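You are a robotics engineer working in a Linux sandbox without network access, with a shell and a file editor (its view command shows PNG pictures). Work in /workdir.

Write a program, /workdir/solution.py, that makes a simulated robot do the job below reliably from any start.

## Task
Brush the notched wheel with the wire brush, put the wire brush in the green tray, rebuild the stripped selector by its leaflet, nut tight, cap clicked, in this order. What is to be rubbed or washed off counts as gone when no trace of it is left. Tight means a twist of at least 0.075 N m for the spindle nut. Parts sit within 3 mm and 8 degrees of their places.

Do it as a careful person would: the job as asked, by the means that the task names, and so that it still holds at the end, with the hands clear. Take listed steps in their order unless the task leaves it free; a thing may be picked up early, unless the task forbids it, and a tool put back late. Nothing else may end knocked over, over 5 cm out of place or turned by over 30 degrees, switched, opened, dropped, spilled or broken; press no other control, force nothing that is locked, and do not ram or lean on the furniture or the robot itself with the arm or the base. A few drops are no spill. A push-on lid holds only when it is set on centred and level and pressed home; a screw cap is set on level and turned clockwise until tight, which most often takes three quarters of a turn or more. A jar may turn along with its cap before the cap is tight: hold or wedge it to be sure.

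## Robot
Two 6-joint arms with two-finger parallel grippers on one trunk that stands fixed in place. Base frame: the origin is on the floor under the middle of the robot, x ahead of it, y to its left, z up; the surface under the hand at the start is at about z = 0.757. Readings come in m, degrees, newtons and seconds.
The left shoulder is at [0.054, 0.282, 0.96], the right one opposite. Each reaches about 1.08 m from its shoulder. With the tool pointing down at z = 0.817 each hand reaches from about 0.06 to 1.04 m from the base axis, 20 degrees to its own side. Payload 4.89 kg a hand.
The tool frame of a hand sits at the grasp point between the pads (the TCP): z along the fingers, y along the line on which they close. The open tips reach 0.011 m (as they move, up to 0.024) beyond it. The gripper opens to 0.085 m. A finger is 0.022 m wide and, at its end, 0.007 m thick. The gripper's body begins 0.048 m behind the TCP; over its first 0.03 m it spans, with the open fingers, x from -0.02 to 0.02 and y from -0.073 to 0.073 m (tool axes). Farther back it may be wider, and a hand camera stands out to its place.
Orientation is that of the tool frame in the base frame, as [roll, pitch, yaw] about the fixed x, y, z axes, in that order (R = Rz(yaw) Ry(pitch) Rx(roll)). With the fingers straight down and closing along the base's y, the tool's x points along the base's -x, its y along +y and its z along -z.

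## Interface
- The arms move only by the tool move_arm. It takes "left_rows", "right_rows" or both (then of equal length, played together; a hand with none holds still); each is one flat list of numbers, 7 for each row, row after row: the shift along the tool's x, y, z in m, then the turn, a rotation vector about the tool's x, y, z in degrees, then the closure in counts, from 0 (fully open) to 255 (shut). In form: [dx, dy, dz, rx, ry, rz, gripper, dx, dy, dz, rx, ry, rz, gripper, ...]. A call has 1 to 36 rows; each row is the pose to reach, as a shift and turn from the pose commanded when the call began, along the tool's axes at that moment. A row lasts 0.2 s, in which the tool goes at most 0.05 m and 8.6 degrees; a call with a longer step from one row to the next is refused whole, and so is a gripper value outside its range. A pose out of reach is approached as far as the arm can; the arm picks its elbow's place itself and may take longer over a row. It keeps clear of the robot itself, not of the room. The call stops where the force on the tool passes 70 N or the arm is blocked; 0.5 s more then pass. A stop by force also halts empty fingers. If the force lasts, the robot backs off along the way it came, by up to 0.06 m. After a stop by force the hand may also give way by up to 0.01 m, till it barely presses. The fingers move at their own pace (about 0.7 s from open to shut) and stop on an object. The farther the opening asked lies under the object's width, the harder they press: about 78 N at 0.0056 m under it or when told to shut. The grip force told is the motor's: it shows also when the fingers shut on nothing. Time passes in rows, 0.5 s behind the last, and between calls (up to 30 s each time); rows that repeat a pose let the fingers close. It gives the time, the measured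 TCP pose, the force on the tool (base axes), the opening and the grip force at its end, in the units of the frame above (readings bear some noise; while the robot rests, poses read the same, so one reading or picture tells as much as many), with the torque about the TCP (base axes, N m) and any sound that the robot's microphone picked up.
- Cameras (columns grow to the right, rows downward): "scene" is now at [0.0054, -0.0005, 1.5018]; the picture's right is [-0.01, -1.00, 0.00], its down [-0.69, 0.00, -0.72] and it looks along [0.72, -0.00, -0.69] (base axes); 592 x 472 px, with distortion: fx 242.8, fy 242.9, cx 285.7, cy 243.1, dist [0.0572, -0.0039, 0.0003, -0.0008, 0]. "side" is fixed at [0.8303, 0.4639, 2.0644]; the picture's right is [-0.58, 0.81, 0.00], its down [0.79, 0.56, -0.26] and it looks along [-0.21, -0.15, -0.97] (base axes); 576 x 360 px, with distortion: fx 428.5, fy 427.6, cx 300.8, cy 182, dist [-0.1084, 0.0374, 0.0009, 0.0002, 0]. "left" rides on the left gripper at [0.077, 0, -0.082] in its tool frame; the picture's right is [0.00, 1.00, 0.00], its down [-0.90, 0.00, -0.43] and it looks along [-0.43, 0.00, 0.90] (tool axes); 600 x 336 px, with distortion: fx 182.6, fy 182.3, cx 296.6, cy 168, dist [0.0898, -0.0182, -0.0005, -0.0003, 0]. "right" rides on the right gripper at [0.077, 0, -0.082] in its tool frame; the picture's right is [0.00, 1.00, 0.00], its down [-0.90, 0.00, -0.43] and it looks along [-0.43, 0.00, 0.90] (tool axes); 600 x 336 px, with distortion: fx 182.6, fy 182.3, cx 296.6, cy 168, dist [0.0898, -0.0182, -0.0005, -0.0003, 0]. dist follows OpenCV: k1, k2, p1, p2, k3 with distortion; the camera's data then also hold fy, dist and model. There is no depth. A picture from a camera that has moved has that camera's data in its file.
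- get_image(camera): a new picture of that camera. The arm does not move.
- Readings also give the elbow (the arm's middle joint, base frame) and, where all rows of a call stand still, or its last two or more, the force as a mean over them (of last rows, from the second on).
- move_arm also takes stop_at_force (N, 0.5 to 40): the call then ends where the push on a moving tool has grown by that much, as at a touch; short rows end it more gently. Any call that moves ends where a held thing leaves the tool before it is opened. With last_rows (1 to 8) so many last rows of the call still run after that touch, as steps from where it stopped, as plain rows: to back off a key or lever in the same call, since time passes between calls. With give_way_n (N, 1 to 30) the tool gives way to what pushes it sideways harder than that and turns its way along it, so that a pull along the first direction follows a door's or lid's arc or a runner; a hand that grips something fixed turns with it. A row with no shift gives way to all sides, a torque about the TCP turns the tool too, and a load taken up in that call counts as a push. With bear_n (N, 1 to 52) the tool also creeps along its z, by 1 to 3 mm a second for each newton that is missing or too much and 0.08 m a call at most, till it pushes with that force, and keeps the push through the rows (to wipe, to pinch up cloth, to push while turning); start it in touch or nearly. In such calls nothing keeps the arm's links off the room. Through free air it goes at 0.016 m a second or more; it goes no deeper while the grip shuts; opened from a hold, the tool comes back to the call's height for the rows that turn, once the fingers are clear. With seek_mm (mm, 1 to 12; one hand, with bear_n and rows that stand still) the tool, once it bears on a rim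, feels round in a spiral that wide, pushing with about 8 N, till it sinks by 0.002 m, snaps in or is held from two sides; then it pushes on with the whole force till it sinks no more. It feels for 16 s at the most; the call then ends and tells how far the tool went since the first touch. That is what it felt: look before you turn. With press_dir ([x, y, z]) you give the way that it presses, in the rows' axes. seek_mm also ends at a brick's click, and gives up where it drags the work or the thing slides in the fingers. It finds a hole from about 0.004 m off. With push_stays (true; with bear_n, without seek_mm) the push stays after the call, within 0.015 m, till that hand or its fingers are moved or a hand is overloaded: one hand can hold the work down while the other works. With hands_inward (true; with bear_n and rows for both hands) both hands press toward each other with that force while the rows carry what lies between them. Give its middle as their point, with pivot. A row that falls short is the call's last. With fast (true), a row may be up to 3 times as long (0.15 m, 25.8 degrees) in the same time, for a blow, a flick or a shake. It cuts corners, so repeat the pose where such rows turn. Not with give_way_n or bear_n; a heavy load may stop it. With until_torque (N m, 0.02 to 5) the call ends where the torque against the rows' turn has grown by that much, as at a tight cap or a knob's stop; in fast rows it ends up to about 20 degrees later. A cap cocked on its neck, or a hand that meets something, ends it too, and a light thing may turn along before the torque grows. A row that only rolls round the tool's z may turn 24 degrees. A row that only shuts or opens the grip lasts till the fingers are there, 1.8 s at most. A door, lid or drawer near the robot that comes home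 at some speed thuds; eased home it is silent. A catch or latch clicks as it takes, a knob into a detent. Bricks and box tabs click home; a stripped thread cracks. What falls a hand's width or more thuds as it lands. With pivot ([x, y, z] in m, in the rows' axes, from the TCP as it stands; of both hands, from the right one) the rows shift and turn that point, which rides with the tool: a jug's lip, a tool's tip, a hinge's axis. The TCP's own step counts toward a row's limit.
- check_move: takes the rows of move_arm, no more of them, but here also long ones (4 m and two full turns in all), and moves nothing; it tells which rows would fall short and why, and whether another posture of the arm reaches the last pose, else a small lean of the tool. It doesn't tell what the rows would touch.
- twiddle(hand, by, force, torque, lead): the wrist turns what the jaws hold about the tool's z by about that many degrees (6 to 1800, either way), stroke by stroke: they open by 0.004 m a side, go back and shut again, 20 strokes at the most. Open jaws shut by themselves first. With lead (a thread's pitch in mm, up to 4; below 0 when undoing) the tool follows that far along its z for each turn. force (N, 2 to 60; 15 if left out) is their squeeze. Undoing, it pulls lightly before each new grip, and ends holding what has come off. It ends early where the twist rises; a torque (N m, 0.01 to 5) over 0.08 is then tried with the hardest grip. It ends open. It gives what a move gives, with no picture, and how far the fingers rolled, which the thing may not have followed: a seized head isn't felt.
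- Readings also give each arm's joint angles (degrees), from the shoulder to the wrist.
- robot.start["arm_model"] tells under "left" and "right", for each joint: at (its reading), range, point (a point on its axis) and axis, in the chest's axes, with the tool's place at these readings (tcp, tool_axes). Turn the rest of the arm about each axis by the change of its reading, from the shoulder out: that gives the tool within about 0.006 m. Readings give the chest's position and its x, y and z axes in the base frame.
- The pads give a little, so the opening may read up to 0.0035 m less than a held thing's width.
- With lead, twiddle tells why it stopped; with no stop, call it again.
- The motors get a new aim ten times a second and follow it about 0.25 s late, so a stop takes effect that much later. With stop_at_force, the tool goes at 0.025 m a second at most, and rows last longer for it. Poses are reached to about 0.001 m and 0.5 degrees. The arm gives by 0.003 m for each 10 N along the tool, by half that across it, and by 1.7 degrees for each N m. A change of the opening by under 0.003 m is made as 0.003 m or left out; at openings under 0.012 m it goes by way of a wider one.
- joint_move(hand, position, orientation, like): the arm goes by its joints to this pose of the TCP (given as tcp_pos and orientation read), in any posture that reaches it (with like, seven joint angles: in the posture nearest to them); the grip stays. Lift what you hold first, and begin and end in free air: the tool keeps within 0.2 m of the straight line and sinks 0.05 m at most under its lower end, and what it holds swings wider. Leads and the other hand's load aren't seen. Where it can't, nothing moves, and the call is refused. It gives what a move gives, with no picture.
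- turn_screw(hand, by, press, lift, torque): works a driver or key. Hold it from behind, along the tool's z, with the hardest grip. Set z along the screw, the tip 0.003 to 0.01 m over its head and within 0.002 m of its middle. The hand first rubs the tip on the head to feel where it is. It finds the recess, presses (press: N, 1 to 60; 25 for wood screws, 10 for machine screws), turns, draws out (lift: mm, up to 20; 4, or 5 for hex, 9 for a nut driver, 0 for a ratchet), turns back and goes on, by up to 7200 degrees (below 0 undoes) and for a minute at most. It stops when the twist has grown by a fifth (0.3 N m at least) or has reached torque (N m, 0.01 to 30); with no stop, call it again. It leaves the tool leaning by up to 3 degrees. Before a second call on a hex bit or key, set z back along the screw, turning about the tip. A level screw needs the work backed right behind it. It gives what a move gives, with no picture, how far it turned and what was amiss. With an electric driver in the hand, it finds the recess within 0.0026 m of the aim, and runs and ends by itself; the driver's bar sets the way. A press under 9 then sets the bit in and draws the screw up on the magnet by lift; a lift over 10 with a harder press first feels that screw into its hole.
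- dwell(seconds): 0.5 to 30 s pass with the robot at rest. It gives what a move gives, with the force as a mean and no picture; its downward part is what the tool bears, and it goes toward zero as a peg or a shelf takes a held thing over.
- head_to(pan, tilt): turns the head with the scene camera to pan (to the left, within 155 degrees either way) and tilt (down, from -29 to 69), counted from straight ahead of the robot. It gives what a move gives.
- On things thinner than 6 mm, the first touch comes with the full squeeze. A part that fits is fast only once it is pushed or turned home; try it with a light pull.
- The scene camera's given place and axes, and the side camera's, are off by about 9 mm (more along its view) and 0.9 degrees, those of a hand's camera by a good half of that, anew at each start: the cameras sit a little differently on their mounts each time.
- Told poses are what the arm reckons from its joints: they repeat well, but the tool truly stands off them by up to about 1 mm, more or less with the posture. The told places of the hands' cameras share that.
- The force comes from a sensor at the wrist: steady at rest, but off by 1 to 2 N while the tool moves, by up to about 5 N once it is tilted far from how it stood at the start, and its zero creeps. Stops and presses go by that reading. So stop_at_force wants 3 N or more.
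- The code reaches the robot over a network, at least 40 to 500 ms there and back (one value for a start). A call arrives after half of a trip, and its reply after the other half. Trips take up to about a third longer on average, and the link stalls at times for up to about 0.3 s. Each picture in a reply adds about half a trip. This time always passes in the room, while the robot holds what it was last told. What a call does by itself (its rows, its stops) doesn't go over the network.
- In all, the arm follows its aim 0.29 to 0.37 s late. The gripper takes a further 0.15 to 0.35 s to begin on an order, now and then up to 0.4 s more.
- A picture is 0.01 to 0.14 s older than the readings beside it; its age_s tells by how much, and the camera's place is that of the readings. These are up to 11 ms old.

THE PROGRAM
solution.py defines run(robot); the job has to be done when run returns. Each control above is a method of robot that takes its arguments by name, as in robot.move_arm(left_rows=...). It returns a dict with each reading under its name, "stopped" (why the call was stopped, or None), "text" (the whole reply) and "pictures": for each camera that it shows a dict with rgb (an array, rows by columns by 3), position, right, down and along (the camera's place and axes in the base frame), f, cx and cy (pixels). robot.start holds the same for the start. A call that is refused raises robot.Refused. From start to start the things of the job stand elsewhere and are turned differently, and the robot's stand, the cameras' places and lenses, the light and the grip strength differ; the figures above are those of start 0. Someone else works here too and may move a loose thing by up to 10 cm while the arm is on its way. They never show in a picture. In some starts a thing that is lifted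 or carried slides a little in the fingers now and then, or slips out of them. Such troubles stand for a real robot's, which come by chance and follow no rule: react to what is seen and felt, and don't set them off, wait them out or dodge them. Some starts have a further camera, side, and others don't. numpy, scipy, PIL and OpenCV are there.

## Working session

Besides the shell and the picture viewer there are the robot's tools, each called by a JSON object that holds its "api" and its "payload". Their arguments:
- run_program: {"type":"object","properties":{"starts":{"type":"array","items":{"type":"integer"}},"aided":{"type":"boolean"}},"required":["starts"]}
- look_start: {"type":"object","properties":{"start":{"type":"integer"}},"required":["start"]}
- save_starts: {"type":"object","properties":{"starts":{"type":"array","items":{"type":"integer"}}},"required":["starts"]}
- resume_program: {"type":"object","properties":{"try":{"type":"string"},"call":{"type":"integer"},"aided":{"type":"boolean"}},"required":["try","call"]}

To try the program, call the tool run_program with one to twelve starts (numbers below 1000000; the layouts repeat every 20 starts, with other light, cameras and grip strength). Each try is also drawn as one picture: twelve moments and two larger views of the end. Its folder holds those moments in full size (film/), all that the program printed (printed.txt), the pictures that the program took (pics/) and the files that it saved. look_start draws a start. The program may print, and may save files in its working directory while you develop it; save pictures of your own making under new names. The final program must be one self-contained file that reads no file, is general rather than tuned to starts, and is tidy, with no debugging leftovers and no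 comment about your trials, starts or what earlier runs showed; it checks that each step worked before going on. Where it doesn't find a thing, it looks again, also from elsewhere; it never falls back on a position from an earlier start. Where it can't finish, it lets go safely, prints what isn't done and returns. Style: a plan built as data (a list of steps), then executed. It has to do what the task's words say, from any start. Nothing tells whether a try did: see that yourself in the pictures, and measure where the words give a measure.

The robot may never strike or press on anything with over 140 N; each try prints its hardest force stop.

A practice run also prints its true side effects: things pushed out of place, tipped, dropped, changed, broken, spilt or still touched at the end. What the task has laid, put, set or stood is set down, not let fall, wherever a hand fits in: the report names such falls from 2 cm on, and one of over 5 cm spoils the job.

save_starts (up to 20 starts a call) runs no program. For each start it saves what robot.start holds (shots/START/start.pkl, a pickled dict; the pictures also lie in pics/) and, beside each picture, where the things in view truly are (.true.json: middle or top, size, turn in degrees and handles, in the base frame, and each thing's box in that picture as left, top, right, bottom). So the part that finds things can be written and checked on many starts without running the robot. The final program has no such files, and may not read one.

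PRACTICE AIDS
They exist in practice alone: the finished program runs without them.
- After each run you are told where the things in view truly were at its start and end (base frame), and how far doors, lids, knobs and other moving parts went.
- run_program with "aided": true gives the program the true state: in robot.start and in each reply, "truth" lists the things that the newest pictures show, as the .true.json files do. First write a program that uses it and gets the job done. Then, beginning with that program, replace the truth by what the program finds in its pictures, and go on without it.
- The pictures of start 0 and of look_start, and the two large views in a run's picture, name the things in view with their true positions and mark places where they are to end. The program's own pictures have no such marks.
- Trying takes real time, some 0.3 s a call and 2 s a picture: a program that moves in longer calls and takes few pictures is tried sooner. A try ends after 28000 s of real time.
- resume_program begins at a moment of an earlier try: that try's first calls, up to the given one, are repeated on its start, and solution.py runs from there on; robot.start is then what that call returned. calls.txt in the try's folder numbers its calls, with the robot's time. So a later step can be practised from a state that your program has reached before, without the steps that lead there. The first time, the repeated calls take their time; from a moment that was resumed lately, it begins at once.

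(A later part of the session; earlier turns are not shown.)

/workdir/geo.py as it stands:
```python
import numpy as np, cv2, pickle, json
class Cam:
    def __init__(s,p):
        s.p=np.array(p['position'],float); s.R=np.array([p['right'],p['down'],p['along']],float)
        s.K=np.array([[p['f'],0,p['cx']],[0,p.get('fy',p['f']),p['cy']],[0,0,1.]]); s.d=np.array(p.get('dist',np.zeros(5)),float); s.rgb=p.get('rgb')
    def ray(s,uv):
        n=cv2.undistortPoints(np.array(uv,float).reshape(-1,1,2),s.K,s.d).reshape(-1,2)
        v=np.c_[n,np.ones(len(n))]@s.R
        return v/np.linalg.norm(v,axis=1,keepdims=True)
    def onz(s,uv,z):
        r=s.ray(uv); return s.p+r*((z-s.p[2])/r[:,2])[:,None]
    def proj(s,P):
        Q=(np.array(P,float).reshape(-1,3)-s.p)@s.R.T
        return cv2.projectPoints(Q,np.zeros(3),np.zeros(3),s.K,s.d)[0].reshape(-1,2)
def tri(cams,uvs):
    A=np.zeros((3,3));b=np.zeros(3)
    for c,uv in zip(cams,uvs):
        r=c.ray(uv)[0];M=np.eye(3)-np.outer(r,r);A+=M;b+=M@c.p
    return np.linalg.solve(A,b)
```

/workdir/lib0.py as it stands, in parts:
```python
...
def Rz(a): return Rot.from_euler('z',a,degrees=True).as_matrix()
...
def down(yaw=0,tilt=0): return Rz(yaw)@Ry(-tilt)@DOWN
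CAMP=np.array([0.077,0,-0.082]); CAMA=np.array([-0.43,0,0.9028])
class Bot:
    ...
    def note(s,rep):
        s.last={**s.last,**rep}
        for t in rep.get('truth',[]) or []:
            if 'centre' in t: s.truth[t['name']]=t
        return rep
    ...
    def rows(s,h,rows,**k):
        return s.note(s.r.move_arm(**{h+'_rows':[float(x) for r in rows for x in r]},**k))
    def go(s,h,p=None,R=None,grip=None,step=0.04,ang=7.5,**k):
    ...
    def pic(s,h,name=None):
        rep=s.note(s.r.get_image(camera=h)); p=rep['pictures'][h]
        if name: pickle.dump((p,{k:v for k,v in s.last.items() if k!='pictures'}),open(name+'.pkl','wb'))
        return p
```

```bash
cd /workdir; cat > t2.py <<'E'
from geo import *
from scipy.spatial.transform import Rotation as Rot
from scipy.optimize import least_squares
import glob,time,sys
np.set_printoptions(precision=2,suppress=True,linewidth=150)
FM=np.ones((336,600),np.uint8)
cv2.fillPoly(FM,[np.array([(205,190),(243,190),(243,250),(222,290),(232,336),(20,336),(80,265),(150,245)]),np.array([(400,190),(360,190),(360,250),(385,290),(375,336),(590,336),(530,265),(455,245)]),np.array([(200,292),(400,292),(400,336),(200,336)])],0)
def rect(c,z,o,W,H,res):
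    X,Y=np.meshgrid(o[0]+np.arange(W)*res,o[1]+np.arange(H)*res)
    Q=(np.stack([X,Y,np.full_like(X,z)],-1)-c.p)@c.R.T
    zz=np.maximum(Q[...,2],1e-3);x=np.clip(Q[...,0]/zz,-1.8,1.8);y=np.clip(Q[...,1]/zz,-1.1,1.1);r2=x*x+y*y;k=1+c.d[0]*r2+c.d[1]*r2*r2
    u=(x*k+2*c.d[2]*x*y+c.d[3]*(r2+2*x*x))*c.K[0,0]+c.K[0,2];v=(y*k+c.d[2]*(r2+2*y*y)+2*c.d[3]*x*y)*c.K[1,1]+c.K[1,2]
    u=u.astype(np.float32);v=v.astype(np.float32)
    return cv2.remap(c.rgb,u,v,cv2.INTER_CUBIC),cv2.remap(FM,u,v,cv2.INTER_NEAREST)
for s in [0,3,19,16]:
    t0=time.time()
    cs=[Cam(pickle.load(open(f'runs/005_start{s}/s{i}.pkl','rb'))[0]) for i in range(10)]
    F=[];sift=cv2.SIFT_create(contrastThreshold=0.008,edgeThreshold=12)
    for c in cs:
        o=c.p[:2]-0.35;im,m=rect(c,0.76,o,700,700,0.001)
        g=cv2.cvtColor(im,cv2.COLOR_RGB2GRAY);m=cv2.erode(m,np.ones((15,15)))
        k=sift.detect(g,m);k=list({q.pt:q for q in k if q.size<14}.values())
        for q in k:q.angle=0
        k,d=sift.compute(g,k);P=np.array([[*(o+np.array(q.pt)*0.001),0.76] for q in k])
        r=(P-c.p)@c.R.T
        F.append((P,d,r/np.linalg.norm(r,axis=1,keepdims=True)))
    I=[];J=[];RA=[];RB=[]
    for i in range(10):
        for j in range(i):
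            D=np.linalg.norm(F[i][0][:,None,:2]-F[j][0][None,:,:2],axis=2)<0.03
            S=(F[i][1]@F[j][1].T)/512**2*D
            a=S.argmax(1);ok=(S.argmax(0)[a]==np.arange(len(a)))&(S.max(1)>0.92)
            I+=[i]*ok.sum();J+=[j]*ok.sum();RA+=list(F[i][2][ok]);RB+=list(F[j][2][a[ok]])
    I,J,RA,RB=map(np.array,(I,J,RA,RB))
    Rs=np.array([c.R.T for c in cs]);ps=np.array([c.p for c in cs])
    def hit(x,idx,r,z,dv):
        d=np.einsum('nij,nj->ni',Rs[idx],Rot.from_rotvec(x[3:6],degrees=True).apply(r));p=ps[idx]+Rs[idx]@x[:3]/1000+dv[idx]/1000
        return (p+d*((z-p[:,2])/d[:,2])[:,None])[:,:2]*1000
    def res(x,pr=True):
        dv=x[8:].reshape(-1,3) if len(x)>8 else np.zeros((10,3))
        e=[hit(x,I,RA,z/1000,dv)-hit(x,J,RB,z/1000,dv) for z in (x[6],x[6]+x[7])]
        e=np.where((np.linalg.norm(e[0],axis=1)<np.linalg.norm(e[1],axis=1))[:,None],e[0],e[1])
        return np.r_[e.ravel(),(x[7]-8.7)*3,x[8:]*0.5] if pr else e
    x=np.r_[np.zeros(6),757,8.7]
    for f in (4,1,0.3): x=least_squares(res,x,loss='cauchy',f_scale=f).x
    e=np.linalg.norm(res(x,0),axis=1)
    print(s,len(I),x,np.median(e),(e<0.5).mean(),time.time()-t0)
    x=least_squares(res,np.r_[x,np.zeros(30)],loss='cauchy',f_scale=0.3).x;e=np.linalg.norm(res(x,0),axis=1)
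    print('   ',x[:8],np.median(e));print(x[8:].reshape(-1,3).T)
E
python3 t2.py
```

```text
0 3034 [ -1.12   1.97  -2.7   -0.24  -0.12  -0.16 757.96   9.07] 1.3251139120756452 0.16381015161502965 10.159239768981934
    [ 51.36 -52.96 233.34   1.18  -8.58   8.81 753.09   0.  ] 0.00015263238435112638
[[   0.02   -0.17  108.71   53.53   75.79    0.16   95.96  -44.6   -19.1   111.22]
 [-245.99 -224.57 -221.14 -113.07  -51.41   24.55  109.61  225.79  260.03  264.49]
 [   0.22    6.2    -0.26    0.8   -12.86  -23.94    0.04   -9.84    4.61   -0.93]]
3 1989 [  3.68  -6.12   5.7   -0.02   0.17  -0.09 756.82   8.49] 1.5712534428604865 0.12770236299648063 6.563827276229858
    [ 15.29 -96.18 302.48  10.03 -24.39  38.91 672.2   -0.  ] 0.0002466739841039336
[[   0.01   -2.67   84.96   -0.01   29.26    0.76   82.74  -27.08   -0.19   90.47]
 [-213.83 -169.82 -169.21  -71.99    0.03   80.22  159.36  253.74  328.09  316.92]
 [   0.13   -0.02   -0.14   -0.41  -13.56  -27.78    1.82  -10.32    0.09    1.91]]
19 2580 [ -0.75   0.14  -2.9    0.08  -0.09   0.52 750.78   8.38] 2.2754685656477616 0.06627906976744186 14.37695574760437
    [ -3.07 -60.34 180.97   1.88  -0.91   2.04 790.44  -0.  ] 0.0002036227652691963
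[[  47.84    0.07  119.77   -0.02   91.68   -8.38   91.46  -18.69  -43.32   76.04]
 [-289.3  -229.77 -218.95 -122.28  -52.1    21.67  109.27  168.04  268.4   270.37]
 [   0.22   -0.16   -0.63    0.71    1.47  -29.41    0.09   -9.4     0.01   -0.16]]
16 1844 [ -3.24   2.25   4.36  -0.52   0.1   -0.73 763.08   8.71] 1.5076756750574911 0.16323210412147504 5.337594032287598
    [ 21.16 -45.01 159.93   1.98 -13.75  34.63 828.08   0.  ] 0.0002338866977713064
[[   0.05  -29.01   96.84   15.87  103.14   -0.26  113.77   -3.56    0.31  132.4 ]
 [-301.74 -249.12 -256.64 -136.3   -85.76    0.     72.87  165.56  219.51  234.33]
 [   0.6     2.92   -0.26   -0.36    0.06  -26.8    -0.14   -9.65   -0.01    0.24]]
```

```bash
cd /workdir; python3 - <<'E'
s=open('t2.py').read()
s=s.replace("for s in [0,3,19,16]:","for s in [0,19]:")
s=s[:s.index("    x=least_squares(res,np.r_[x,np.zeros(30)]")]
s+='''
    E=res(x,0)
    print(np.histogram(e,[0,.25,.5,1,2,4,8,50])[0])
    for i in range(10):
        for j in range(i):
            m=(I==i)&(J==j)&(e<4)
            if m.sum()>60: print(i,j,m.sum(),np.median(E[m],0),np.median(np.abs(E[m]-np.median(E[m],0)),0))
'''
exec(s)
E
```

```text
0 3034 [ -1.12   1.97  -2.7   -0.24  -0.12  -0.16 757.96   9.07] 1.3251139120756452 0.16381015161502965 9.621983766555786
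[162 335 707 683 386 230 531]
1 0 96 [-0.01 -0.12] [0.55 0.42]
2 0 144 [0.11 0.13] [0.5  0.42]
2 1 75 [-0.06  0.17] [0.48 0.42]
3 0 109 [ 0.33 -0.07] [0.52 0.47]
3 1 75 [-0.16  0.11] [0.4  0.32]
4 0 62 [-0.08 -0.32] [0.49 0.36]
4 2 105 [ 0.01 -0.41] [0.45 0.35]
4 3 61 [ 0.08 -0.26] [0.56 0.36]
5 1 82 [-0.12  0.23] [0.5  0.36]
5 3 78 [0.1  0.15] [0.57 0.36]
6 4 96 [0.11 0.19] [0.6  0.42]
6 5 61 [-0.2  -0.62] [0.53 0.35]
7 5 97 [ 0.21 -0.7 ] [0.56 0.39]
7 6 87 [0.2  0.09] [0.74 0.41]
8 5 64 [-0.27 -0.5 ] [0.54 0.52]
8 7 83 [-0.17  0.18] [0.62 0.27]
9 6 126 [0.15 0.21] [0.62 0.44]
9 7 87 [ 0.17 -0.04] [0.94 0.46]
9 8 110 [ 0.33 -0.35] [0.66 0.29]
19 2580 [ -0.75   0.14  -2.9    0.08  -0.09   0.52 750.78   8.38] 2.2754685656477616 0.06627906976744186 13.9373939037323
[ 52 119 384 610 515 283 617]
1 0 84 [-0.23  0.36] [0.75 0.52]
2 0 84 [-0.44 -0.44] [0.66 0.7 ]
2 1 66 [-0.42 -0.49] [0.89 0.4 ]
3 0 78 [-0.6   0.07] [0.95 0.94]
4 2 86 [ 0.31 -0.18] [0.51 0.46]
5 1 63 [-0.31 -0.23] [0.64 0.47]
6 5 80 [0.02 0.52] [0.77 0.65]
7 5 62 [0.15 0.11] [0.73 0.57]
7 6 70 [ 0.26 -0.09] [0.86 0.65]
9 6 76 [0.61 0.54] [0.51 0.66]
```

```bash
cd /workdir; mkdir -p src; cat > src/00_base.py <<'E'
"""Brush the notched wheel, put the brush in the tray and rebuild the gear selector.

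Lengths are in mm and angles in degrees; poses are 4 x 4 matrices in the base frame.
The hand cameras are calibrated on the bench's grain, parts are found by fitting edge
models to several pictures, and PLAN (at the end of the file) lists the steps of the job.
"""
import itertools

import cv2
import numpy as np
from scipy import ndimage
from scipy.spatial.transform import Rotation

# ---------------------------------------------------------------- geometry

X, Y, Z = np.eye(3)


def shift(x=0.0, y=0.0, z=0.0):
    pose = np.eye(4)
    pose[:3, 3] = x, y, z
    return pose


def turn(axis, degrees=1.0):
    pose = np.eye(4)
    pose[:3, :3] = cv2.Rodrigues(np.radians(np.asarray(axis, float) * degrees))[0]
    return pose


def inv(pose):
    out = np.eye(4)
    out[:3, :3] = pose[:3, :3].T
    out[:3, 3] = -pose[:3, :3].T @ pose[:3, 3]
    return out


def apply(pose, points):
    return np.asarray(points, float) @ pose[:3, :3].T + pose[:3, 3]


def rotvec(pose):
    return Rotation.from_matrix(pose[:3, :3]).as_rotvec(degrees=True)


def nudge(step):
    """The pose of a small step: three shifts, then three turns."""
    return shift(*step[:3]) @ turn(step[3:6])


def unit(v):
    return v / np.maximum(np.linalg.norm(v, axis=-1, keepdims=True), 1e-12)


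def length(v):
    return np.linalg.norm(v, axis=-1)


def wrap(degrees, period=360.0):
    return (degrees + period / 2) % period - period / 2


def heading(v):
    return np.degrees(np.arctan2(v[1], v[0]))


def angle(a, b):
    return np.degrees(np.arccos(np.clip(unit(a) @ unit(b), -1, 1)))


def robust_solve(residuals, x, scales, steps):
    """Gauss-Newton with Cauchy weights; residuals(x) gives (data rows, prior terms)."""
    x = np.array(x, float)
    for scale in scales:
        data, prior = residuals(x)
        weight = (1 + (data ** 2).sum(1, keepdims=True) / scale ** 2) ** -0.5
        base = np.r_[(data * weight).ravel(), prior]
        columns = []
        for step in np.diag(steps):
            data, prior = residuals(x + step)
            columns.append(np.r_[(data * weight).ravel(), prior] - base)
        x -= np.linalg.lstsq(np.array(columns).T, base, rcond=None)[0] * steps
    return x


E
cat > t3.py <<'E'
exec(open('src/00_base.py').read())
import pickle,time,sys
np.set_printoptions(precision=2,suppress=True,linewidth=150)
FM=np.ones((336,600),np.uint8)
for q in [np.array([(205,185),(248,185),(248,250),(222,290),(232,336),(20,336),(80,260),(150,240)]),np.array([(400,185),(355,185),(355,250),(385,290),(375,336),(590,336),(530,260),(455,240)]),np.array([(200,290),(400,290),(400,336),(200,336)])]: cv2.fillPoly(FM,[q],0)
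class V:
    def __init__(s,p):
        s.told=np.eye(4);s.told[:3,:3]=np.array([p['right'],p['down'],p['along']]).T;s.told[:3,3]=np.array(p['position'])*1000
        s.k=np.array([p['f'],p['fy'],p['cx'],p['cy'],*p['dist'][:4]]);s.g=np.log(p['rgb'].astype(np.float32).mean(2)+15)
def dist(k,x,y):
    r2=x*x+y*y;a=1+k[4]*r2+k[5]*r2*r2
    return x*a+2*k[6]*x*y+k[7]*(r2+2*x*x),y*a+k[6]*(r2+2*y*y)+2*k[7]*x*y
def proj(T,k,P):
    Q=apply(inv(T),P);z=np.maximum(Q[...,2],1);x,y=dist(k,np.clip(Q[...,0]/z,-1.8,1.8),np.clip(Q[...,1]/z,-1.1,1.1))
    return np.stack([x*k[0]+k[2],y*k[1]+k[3]],-1)
def ray(k,uv):
    xd=(uv[:,0]-k[2])/k[0];yd=(uv[:,1]-k[3])/k[1];x,y=xd,yd
    for _ in range(8):
        a,b=dist(k,x,y);x=x+xd-a;y=y+yd-b
    return np.c_[x,y,np.ones(len(x))]
def match(vs,fix,k,z,reach):
    c=np.array([v.told[:2,3] for v in vs]);o=c.min(0)-300;W,H=(c.max(0)+300-o).astype(int)
    G=np.stack([*np.meshgrid(o[0]+np.arange(W),o[1]+np.arange(H)),np.full((H,W),z)],-1)
    ims=[];ms=[];h=14
    for v in vs:
        m=proj(v.told@fix,k,G).astype(np.float32);g=cv2.remap(v.g,m,None,cv2.INTER_CUBIC)
        ims.append(cv2.GaussianBlur(g,(0,0),1.2)-cv2.GaussianBlur(g,(0,0),4))
        ms.append(cv2.erode(cv2.remap(FM,m,None,cv2.INTER_NEAREST)*(length(G[...,:2]-v.told[:2,3])<270),np.ones((2*h+11,2*h+11))))
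    out=[]
    for y in range(40,H-40,24):
        for x in range(40,W-40,24):
            seen=[i for i in range(len(vs)) if ms[i][y,x]]
            seen.sort(key=lambda i:length(c[i]-o-(x,y)))
            for j in seen[1:]:
                i=seen[0]
                n=cv2.matchTemplate(ims[j][y-h-reach:y+h+reach+1,x-h-reach:x+h+reach+1],ims[i][y-h:y+h+1,x-h:x+h+1],cv2.TM_CCOEFF_NORMED)
                _,best,_,(a,b)=cv2.minMaxLoc(n)
                if best<0.7 or min(a,b)<1 or max(a,b)>2*reach-1: continue
                q=n[b-1:b+2,a-1:a+2].astype(float);g=np.array([q[1,2]-q[1,0],q[2,1]-q[0,1]])/2;xy=(q[0,0]+q[2,2]-q[0,2]-q[2,0])/4
                Hs=-np.array([[q[1,0]+q[1,2]-2*q[1,1],xy],[xy,q[0,1]+q[2,1]-2*q[1,1]]])
                w,U=np.linalg.eigh(Hs);d=U@np.clip(U.T@g/np.maximum(w,0.02),-1,1)
                L=(U*np.sqrt(np.maximum(w-0.02,0)/(1.05-best))).T
                P=G[y,x];Q=P+[a-reach+d[0],b-reach+d[1],0]
                out.append((i,j,proj(vs[i].told@fix,k,P),proj(vs[j].told@fix,k,Q),L))
    return [np.array(a) for a in zip(*out)]
for s in [0,3,19,16]:
    t0=time.time()
    vs=[V(pickle.load(open(f'runs/005_start{s}/s{i}.pkl','rb'))[0]) for i in range(10)]
    k0=vs[0].k;x=np.r_[np.zeros(6),757,8.7];told=np.array([v.told for v in vs])
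    def res(x):
        k=k0.copy();T=told@nudge(x);pr=[(x[7]-8.7)*1]
        if len(x)>8: k[:2]+=x[8];k[2:4]+=x[9:11];k[4]+=x[11]/100;k[5]+=x[12]/100;k[1]+=x[13]
        if len(x)>14: d=x[14:].reshape(-1,6);T=T@np.array([nudge(q*[1,1,1,.2,.2,.2]) for q in d]);pr=np.r_[pr,x[14:]*3]
        def hit(idx,uv):
            d=np.einsum('nij,nj->ni',T[idx,:3,:3],ray(k,uv));p=T[idx,:3,3]
            return np.array([(p+d*((z-p[:,2])/d[:,2])[:,None])[:,:2] for z in (x[6],x[6]+x[7])])
        e=np.einsum('nij,knj->kni',L,hit(I,A)-hit(J,B))
        return np.where((length(e[0])<length(e[1]))[:,None],e[0],e[1]),np.array(pr)
    for reach in (20,3):
        I,J,A,B,L=match(vs,nudge(x),k0,x[6],reach if reach>3 else 10)
        x=robust_solve(res,x,[5,3,2,1,1,.5,.3,.3,.3],np.full(8,0.01))
        print(s,len(I),x,np.median(length(res(x)[0])),round(time.time()-t0,1))
    y=robust_solve(res,np.r_[x,np.zeros(6)],[.5,.3,.3,.2,.2,.2],np.full(14,0.01));print('   ',y,np.median(length(res(y)[0])))
    y=robust_solve(res,np.r_[y,np.zeros(60)],[.3,.2,.2,.2],np.full(74,0.01));print('   ',y[:14],np.median(length(res(y)[0])),y[14:].reshape(-1,6).std(0))
E
python3 t3.py
```

```text
0 668 [ -1.26   2.34  -3.14  -0.2   -0.11  -0.16 758.48   8.91] 0.37953327388451497 1.4
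0 573 [ -1.22   2.44  -3.2   -0.18  -0.11  -0.15 758.53   8.84] 0.3061780854287376 2.7
    [ -1.04   1.83  -2.26  -0.12  -0.14  -0.16 758.49   8.94  -0.59   0.06  -0.65  -0.16   0.05   0.03] 0.29495468980202166
    [ -1.44   1.8   -2.59  -0.15  -0.13  -0.16 758.58   8.88  -0.44  -0.23  -0.56  -0.11   0.02   0.06] 0.23774925012894307 [0.05 0.04 0.04 0.03 0.05 0.04]
3 598 [  3.8   -2.98   4.04   0.43   0.15  -0.09 759.47   7.38] 0.5580097371046051 1.2
3 557 [  3.67  -5.41   4.91   0.07   0.18  -0.12 757.71   8.26] 0.32058076732331947 2.8
    [  2.98  -7.1    4.75  -0.05   0.18  -0.11 757.2    8.51   0.24  -0.56  -0.77   0.22  -0.05   0.27] 0.27186741481420396
    [  3.31  -6.69   5.21  -0.02   0.15  -0.1  757.04   8.56   0.07  -0.34  -0.51   0.1   -0.01   0.2 ] 0.24250585055339113 [0.04 0.05 0.04 0.04 0.04 0.02]
19 534 [ -0.01   0.66  -1.9    0.06  -0.18   0.41 756.8    8.59] 1.1768616638282456 1.3
19 509 [  0.18   2.64  -4.84   0.25  -0.24   0.37 754.65   8.49] 0.8236070740052852 2.8
    [ -0.13   5.58  -6.94   0.31  -0.16   0.44 753.51   8.32   0.58   0.17   2.19   1.15  -0.38  -1.48] 0.5425659146773287
    [  0.03   3.23  -6.15   0.2   -0.14   0.47 752.26   8.38   1.02   0.41   1.19   0.74  -0.25  -0.79] 0.4546860999730118 [0.06 0.07 0.04 0.07 0.06 0.04]
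16 601 [ -3.12   2.68   4.2   -0.43   0.04  -0.73 763.37   8.44] 0.38081353377723937 1.3
16 541 [ -3.19   2.55   4.24  -0.47   0.06  -0.73 763.32   8.57] 0.33927163766244584 2.6
    [ -3.76   1.59   1.96  -0.59   0.08  -0.74 763.32   8.69   2.05  -0.37  -0.35  -0.36   0.25   0.09] 0.30993991533228793
    [ -3.68   0.87   2.18  -0.63   0.08  -0.76 763.4    8.68   1.81  -0.32  -0.8   -0.4    0.26   0.4 ] 0.2598432734636091 [0.03 0.05 0.04 0.04 0.03 0.02]
```

```bash
cd /workdir; cat > t4.py <<'E'
s=open('t3.py').read();exec(s[:s.index('for s in [0,3,19,16]')])
ims=[]
for s,fx in [(0,[-1.22,2.44,-3.2,-0.18,-0.11,-0.15]),(19,[-0.75,0.14,-2.9,0.08,-0.09,0.52])]:
    ps=[pickle.load(open(f'runs/005_start{s}/s{i}.pkl','rb'))[0] for i in range(10)]
    m=np.mean([p['rgb'] for p in ps],0);m=(255*(m/200).clip(0,1)**0.6).astype(np.uint8)
    S=5;x0,y0=140,180
    im=cv2.resize(m[y0:,x0:465,::-1],None,fx=S,fy=S,interpolation=cv2.INTER_CUBIC)
    M=shift(76.65,-1.2,-82.6)@turn(Y,-25.5)@turn(Z,90)@nudge(fx)
    for sg in (1,-1):
        for P in [(11,42.5,11),(-11,42.5,11),(11,49.5,11),(11,42.5,-26.5),(11,49.5,-26.5),(-11,42.5,-26.5)]:
            u=proj(M,V(ps[0]).k,np.array(P)*[1,sg,1]);cv2.circle(im,tuple(((u-[x0,y0]+.5)*S).astype(int).tolist()),2,(0,0,255),-1)
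    ims.append(im[:600])
cv2.imwrite('v/a.png',np.vstack(ims))
E
python3 t4.py
```

```text
(no output)
```

View /workdir/v/a.png

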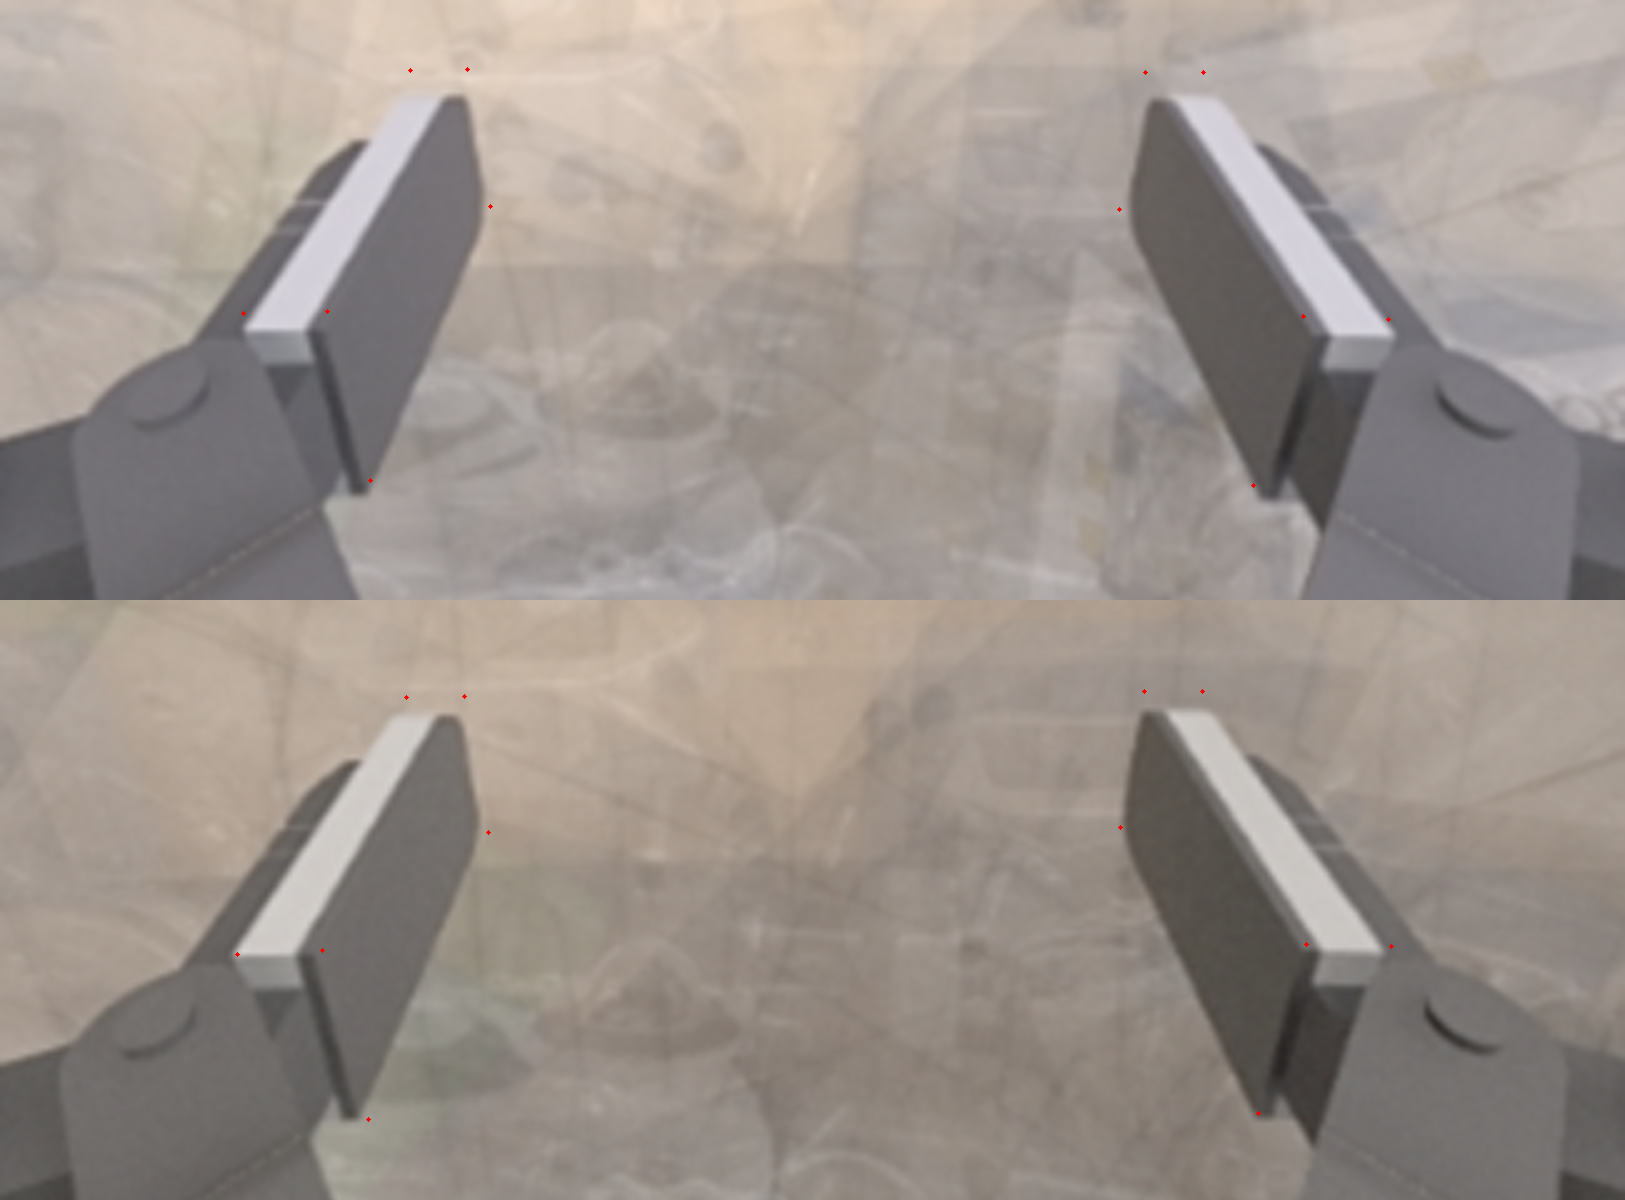

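```bash
cd /workdir; cat lib0.py > solution.py; cat >> solution.py <<'E'
def run(robot):
    np.set_printoptions(precision=2,suppress=True,linewidth=150)
    b=Bot(robot)
    T=dict(b.truth)
    H=T['selector housing']; hc=np.array(H['centre']); hc[2]=H['foot_top_z'][0]; yaw=H['yaw']+90; B=Rz(H['yaw'])
    log=open('log.txt','w')
    b.go('right',[0.5,-0.5,1.15],down(0,0))
    def cam_at(h,p,y,t,name):
        R=down(yaw+y,t); g=hc+B@np.array(p)-R@CAMP; b.go(h,g,R); e0=b.pose(h)[0]-g; p1=b.pic(h,name+'a')
        b.note(robot.dwell(seconds=0.5));p2=b.pic(h,name)
        print(name,e0*1000,(b.pose(h)[0]-g)*1000,(p2['position']-p1['position'])*1000,Rot.from_matrix(R.T@b.pose(h)[1]).as_rotvec(degrees=True),p1['age_s'],b.last['clock'],file=log)
    V=[((0,-0.22,0.13),0,-22),((0,-0.31,0.15),0,35),((-0.06,-0.22,0.13),-85,15),((0.06,-0.22,0.13),85,15),((0.0,-0.2,0.13),60,-22),((0.0,-0.24,0.24),0,0)]
    for i,(p,y,t) in enumerate(V): cam_at('left',p,y,t,f'c{i}')
    for d in [0.2,0.2,0.5,0.5,1,-0.2,-0.2,-0.5,-0.5,-1,5,-5]:
        p0=b.pose('left')[0];b.rows('left',[[d/1000,d/1000,d/1000,0,0,0,0]]);print(d,(b.pose('left')[0]-p0)*1000,b.last['left_wrist_force'],b.last['clock'],file=log)
    for g in [30,60,100,140,170,190,200,210,220,230,240,255,220,200,170,100,0]:
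        b.rows('left',[[0,0,0,0,0,0,g]]);print(g,b.last['left_finger_gap'],b.last['left_finger_force'],b.last['left_tcp_pos'],b.last['clock'],file=log)
        if g in (100,190,255): b.pic('left',f'g{g}')
    log.close()
E
```

```text
(no output)
```

{"api": "run_program", "payload": {"starts": [0,19], "aided": true}}

```text
start 0: the program ran to its end; ended at 66 s after 58 calls; force stops 0; side effects: none; picture: runs/006_start0/film.png
truly, at the start (base frame, m): wire brush middle [0.933, -0.044, 0.772], turned 99.0 degrees; notched wheel middle [0.73, 0.054, 0.783], turned 92.0 degrees; green tray top [0.682, -0.328, 0.761], turned -81.0 degrees; shift arm middle [0.591, 0.217, 0.776], turned 29.0 degrees; selector spindle middle [0.74, -0.026, 0.799], turned -88.0 degrees; lever spring middle [0.659, 0.444, 0.773], turned 132.0 degrees; detent lever middle [0.75, 0.412, 0.772], turned -177.0 degrees; brass shoe middle [0.598, 0.114, 0.771], turned 14.0 degrees; cable adjuster middle [0.63, -0.026, 0.772], turned 2.0 degrees; cable adjuster middle [0.632, -0.09, 0.772], turned 2.0 degrees; spindle nut middle [0.658, 0.345, 0.771], turned 174.0 degrees; black pivot cap middle [0.731, 0.367, 0.771], turned 23.0 degrees; selector housing middle [0.723, 0.183, 0.811], turned -88.0 degrees; selector parts board middle [0.677, 0.171, 0.771], turned -88.0 degrees; green tray middle [0.682, -0.328, 0.764], turned -81.0 degrees; selector wheel middle [0.936, 0.402, 0.803], turned to 0.0 degrees (shut -36.0, open 36.0)
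truly, at the end (base frame, m): wire brush middle [0.933, -0.044, 0.772], turned 99.0 degrees; notched wheel middle [0.73, 0.054, 0.783], turned 92.0 degrees; green tray top [0.682, -0.328, 0.761], turned -81.0 degrees; shift arm middle [0.591, 0.217, 0.776], turned 29.0 degrees; selector spindle middle [0.74, -0.026, 0.799], turned -88.0 degrees; lever spring middle [0.659, 0.444, 0.773], turned 132.0 degrees; detent lever middle [0.75, 0.412, 0.772], turned -177.0 degrees; brass shoe middle [0.598, 0.114, 0.771], turned 14.0 degrees; cable adjuster middle [0.63, -0.026, 0.772], turned 2.0 degrees; cable adjuster middle [0.632, -0.09, 0.772], turned 2.0 degrees; spindle nut middle [0.658, 0.345, 0.771], turned 174.0 degrees; black pivot cap middle [0.731, 0.367, 0.771], turned 23.0 degrees; selector parts board middle [0.677, 0.171, 0.771], turned -88.0 degrees; selector housing middle [0.723, 0.183, 0.811], turned -88.0 degrees; piston middle [0.615, -0.541, 0.787], turned -58.0 degrees; stator plate middle [0.603, -0.627, 0.767], turned -78.0 degrees
truly, parts that move: selector wheel turns from -36 (shut) to 36 (open) degrees: 0 at the start, 0 to 0 on the way, 0 at the end

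start 19: the program ran to its end; ended at 67 s after 58 calls; force stops 0; side effects: none; picture: runs/006_start19/film.png
truly, at the start (base frame, m): wire brush middle [0.927, 0.032, 0.765], turned 87.0 degrees; notched wheel middle [0.756, 0.165, 0.775], turned -88.0 degrees; green tray top [0.722, -0.23, 0.754], turned -94.0 degrees; shift arm middle [0.544, 0.375, 0.762], turned -154.0 degrees; selector spindle middle [0.74, 0.087, 0.79], turned -85.0 degrees; lever spring middle [0.59, 0.479, 0.765], turned -13.0 degrees; detent lever middle [0.536, 0.514, 0.755], turned -71.0 degrees; brass shoe middle [0.596, 0.514, 0.764], turned -86.0 degrees; cable adjuster middle [0.636, 0.082, 0.764], turned 5.0 degrees; cable adjuster middle [0.641, 0.02, 0.764], turned 5.0 degrees; spindle nut middle [0.642, 0.411, 0.763], turned 42.0 degrees; black pivot cap middle [0.682, 0.559, 0.764], turned -97.0 degrees; green tray middle [0.722, -0.23, 0.757], turned -94.0 degrees; selector housing middle [0.713, 0.284, 0.802], turned -85.0 degrees; selector parts board middle [0.67, 0.271, 0.764], turned -85.0 degrees
truly, at the end (base frame, m): wire brush middle [0.927, 0.032, 0.765], turned 87.0 degrees; notched wheel middle [0.756, 0.165, 0.775], turned -88.0 degrees; green tray top [0.722, -0.23, 0.754], turned -94.0 degrees; shift arm middle [0.544, 0.375, 0.762], turned -154.0 degrees; selector spindle middle [0.74, 0.087, 0.79], turned -85.0 degrees; lever spring middle [0.59, 0.479, 0.765], turned -13.0 degrees; detent lever middle [0.536, 0.514, 0.755], turned -71.0 degrees; brass shoe middle [0.596, 0.514, 0.764], turned -86.0 degrees; cable adjuster middle [0.636, 0.082, 0.764], turned 5.0 degrees; cable adjuster middle [0.641, 0.02, 0.764],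 turned 5.0 degrees; spindle nut middle [0.642, 0.411, 0.763], turned 42.0 degrees; black pivot cap middle [0.682, 0.559, 0.764], turned -97.0 degrees; selector parts board middle [0.67, 0.271, 0.764], turned -85.0 degrees; selector housing middle [0.713, 0.284, 0.802], turned -85.0 degrees; piston middle [0.647, -0.444, 0.779], turned -55.0 degrees; stator plate middle [0.64, -0.53, 0.761], turned -75.0 degrees
```

```bash
cd /workdir; ls runs; cat runs/006_start19/log.txt; head -6 runs/006_start0/log.txt
```

```text
002_start0
003_start0
005_start0
005_start16
005_start19
005_start3
006_start0
006_start19
c0 [-0.76  0.23 -0.53] [-0.86  0.53 -0.23] [-0.2  0.1  0.3] [ 0.  0. -0.] 0.126 7.2
c1 [0.53 0.02 0.31] [ 0.53 -0.08  0.01] [ 0.1 -0.1 -0.2] [0.16 0.2  0.08] 0.119 11.0
c2 [ 0.09 -0.15  0.38] [-0.01 -0.15  0.38] [-0.1  0.1  0. ] [-0.48  0.1  -0.29] 0.103 15.7
c3 [ 0.53  0.15 -0.72] [ 0.63  0.35 -0.52] [-0.1  0.   0.1] [-0.02  0.2   0.29] 0.101 22.5
c4 [0.05 0.17 0.17] [-0.25  0.07  0.17] [-0.1 -0.2  0. ] [ 0.21 -0.1  -0.28] 0.097 25.9
c5 [ 0.38 -0.69 -0.2 ] [ 0.38 -0.69 -0.3 ] [ 0.1  0.  -0.1] [-0.1  0.2  0.1] 0.104 29.9
0.2 [0. 0. 0.] [0.1, 0.1, 0.0] 31.0
0.2 [0. 0. 0.] [-0.1, 0.1, 0.1] 32.0
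0.5 [-1.1  1.  -0.1] [0.0, -0.5, 0.0] 33.0
0.5 [ 0.1  0.  -1. ] [-0.2, -0.3, 0.1] 33.9
1 [-1.1  0.9 -1.2] [0.3, -0.4, 0.3] 34.9
-0.2 [ 0.  -0.1  0.1] [0.2, -0.4, 0.6] 35.9
-0.2 [0. 0. 0.] [0.2, -0.2, 0.3] 36.8
-0.5 [ 0.9 -0.9  1.2] [0.0, -0.1, 0.1] 37.8
-0.5 [-0.2  0.3  0. ] [0.0, 0.2, 0.0] 38.8
-1 [ 1.5 -1.4  1.3] [-0.7, -0.2, 0.5] 39.8
5 [-5.4  4.5 -4.8] [-0.1, 0.1, -0.4] 40.7
-5 [ 5.4 -5.   5. ] [-0.1, -0.1, -0.1] 41.7
30 0.0751 0.1 [0.5509, 0.2685, 0.917] 43.1
60 0.0653 0.0 [0.5509, 0.2686, 0.917] 44.5
100 0.0525 0.1 [0.5509, 0.2686, 0.917] 45.8
140 0.0383 0.1 [0.5509, 0.2686, 0.917] 47.4
170 0.0281 0.1 [0.5509, 0.2685, 0.917] 48.7
190 0.022 0.1 [0.5509, 0.2686, 0.917] 50.1
200 0.018 0.1 [0.5509, 0.2685, 0.917] 51.9
210 0.0151 0.1 [0.5509, 0.2685, 0.917] 53.5
220 0.0119 0.2 [0.5509, 0.2685, 0.917] 55.2
230 0.0084 0.0 [0.5509, 0.2685, 0.917] 56.8
240 0.0043 0.2 [0.5509, 0.2685, 0.917] 58.6
255 0.0 18.1 [0.5509, 0.2686, 0.917] 59.7
220 0.0119 0.0 [0.5509, 0.2685, 0.917] 61.3
200 0.018 0.2 [0.5509, 0.2685, 0.917] 62.7
170 0.0281 0.1 [0.5509, 0.2686, 0.917] 64.0
100 0.0519 0.1 [0.5509, 0.2686, 0.917] 65.4
0 0.0853 0.2 [0.5509, 0.2685, 0.917] 67.1
c0 [-0.18  0.06 -0.13] [-0.18  0.06 -0.03] [-0.2  0.1  0.2] [ 0.01  0.1  -0.28] 0.044 6.2
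c1 [ 0.07 -0.02  0.41] [ 0.07 -0.02 -0.09] [ 0.1  0.  -0.2] [-0.09 -0.    0.16] 0.049 10.3
c2 [-0.19 -0.1   0.48] [-0.29 -0.1   0.48] [-0.1  0.1  0. ] [ 0.1 -0.4  0. ] 0.049 15.1
c3 [-0.23  0.07 -0.02] [-0.13  0.07  0.08] [-0.1  0.  -0.1] [ 0.25 -0.1   0.19] 0.045 22.1
c4 [0.98 0.27 0.27] [1.08 0.27 0.27] [-0.1 -0.2  0.1] [ 0.11 -0.4  -0.28] 0.046 25.8
c5 [ 0.3   0.69 -0.5 ] [ 0.1   0.59 -0.6 ] [ 0.   0.1 -0.1] [ 0.1  0.2 -0. ] 0.019 30.0
```

```bash
cd /workdir; python3 - <<'E'
s=open('t3.py').read()
s=s.replace("for s in [0,3,19,16]:","for s,sf in [(0,''),(0,'a'),(19,''),(19,'a')]:").replace("f'runs/005_start{s}/s{i}.pkl','rb'))[0]) for i in range(10)","f'runs/006_start{s}/c{i}{sf}.pkl','rb'))[0]) for i in range(6)").replace('np.zeros(60)','np.zeros(36)').replace('full(74','full(50').replace("(20,3)","(20,3,3)").replace('<270','<220')
exec(s)
E
```

```text
0 237 [ -1.54   1.24  -2.71  -0.3   -0.09  -0.1  757.19   9.16] 0.26548710657871716 0.5
0 223 [ -1.53   1.19  -2.75  -0.3   -0.1   -0.07 757.24   9.12] 0.2510248945376125 1.1
0 223 [ -1.54   1.18  -2.78  -0.31  -0.1   -0.06 757.24   9.13] 0.25051416841372476 1.6
    [ -1.55   1.05  -2.03  -0.32  -0.16  -0.1  757.04   9.    -1.05  -0.31  -0.1   -0.2    0.03  -0.03] 0.2251271958294077
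    [ -1.52   0.99  -1.8   -0.3   -0.16  -0.1  756.94   9.06  -1.51  -0.28  -0.27  -0.25   0.04   0.13] 0.1862878666178451 [0.04 0.03 0.04 0.03 0.03 0.03]
0 233 [ -1.6    1.28  -2.65  -0.28  -0.07  -0.06 757.31   9.14] 0.2625539946343687 0.4
0 219 [ -1.62   1.21  -2.58  -0.29  -0.08  -0.04 757.28   9.19] 0.23657276400340968 0.8
0 218 [ -1.63   1.19  -2.6   -0.3   -0.08  -0.04 757.29   9.17] 0.24000878679069734 1.2
    [ -1.66   1.04  -1.83  -0.34  -0.12  -0.07 757.17   9.04  -0.93  -0.25  -0.01  -0.2    0.02  -0.09] 0.22134019366863059
    [ -1.6    1.1   -1.75  -0.29  -0.14  -0.08 757.17   9.06  -1.15  -0.26  -0.17  -0.2    0.     0.02] 0.20177496391754202 [0.04 0.03 0.04 0.02 0.02 0.03]
19 217 [  0.05  -0.02  -2.34   0.12  -0.2    0.43 750.22   8.64] 0.22385532220517687 0.4
19 250 [  0.06  -0.03  -2.52   0.11  -0.2    0.42 750.13   8.64] 0.21015740207000738 0.8
19 249 [  0.06   0.02  -2.57   0.12  -0.21   0.43 750.1    8.65] 0.21159732226400743 1.2
    [  0.03  -0.17  -2.93   0.23  -0.25   0.41 750.19   8.61   0.35  -0.2   -0.59  -0.03   0.     0.23] 0.1898278176125903
    [ -0.01  -0.1   -2.9    0.21  -0.23   0.37 750.28   8.63   0.51  -0.27  -0.45  -0.03  -0.01   0.11] 0.16882363727672814 [0.03 0.03 0.02 0.02 0.03 0.02]
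19 220 [ -0.06   0.    -2.63   0.1   -0.14   0.48 750.46   8.76] 0.2592561940404897 0.4
19 248 [ -0.13  -0.08  -2.78   0.08  -0.13   0.49 750.34   8.79] 0.2660865520401158 0.8
19 248 [ -0.13  -0.11  -2.81   0.07  -0.13   0.49 750.33   8.78] 0.26748434834822554 1.2
    [ -0.2    0.17  -3.78   0.2   -0.13   0.49 750.76   8.77   1.61  -0.09  -0.08   0.86  -0.42   0.04] 0.2121664750161669
    [ -0.13   0.02  -3.55   0.22  -0.14   0.48 750.68   8.72   1.5   -0.08  -0.26   0.64  -0.33   0.05] 0.17763409812254227 [0.04 0.04 0.03 0.03 0.02 0.01]
```

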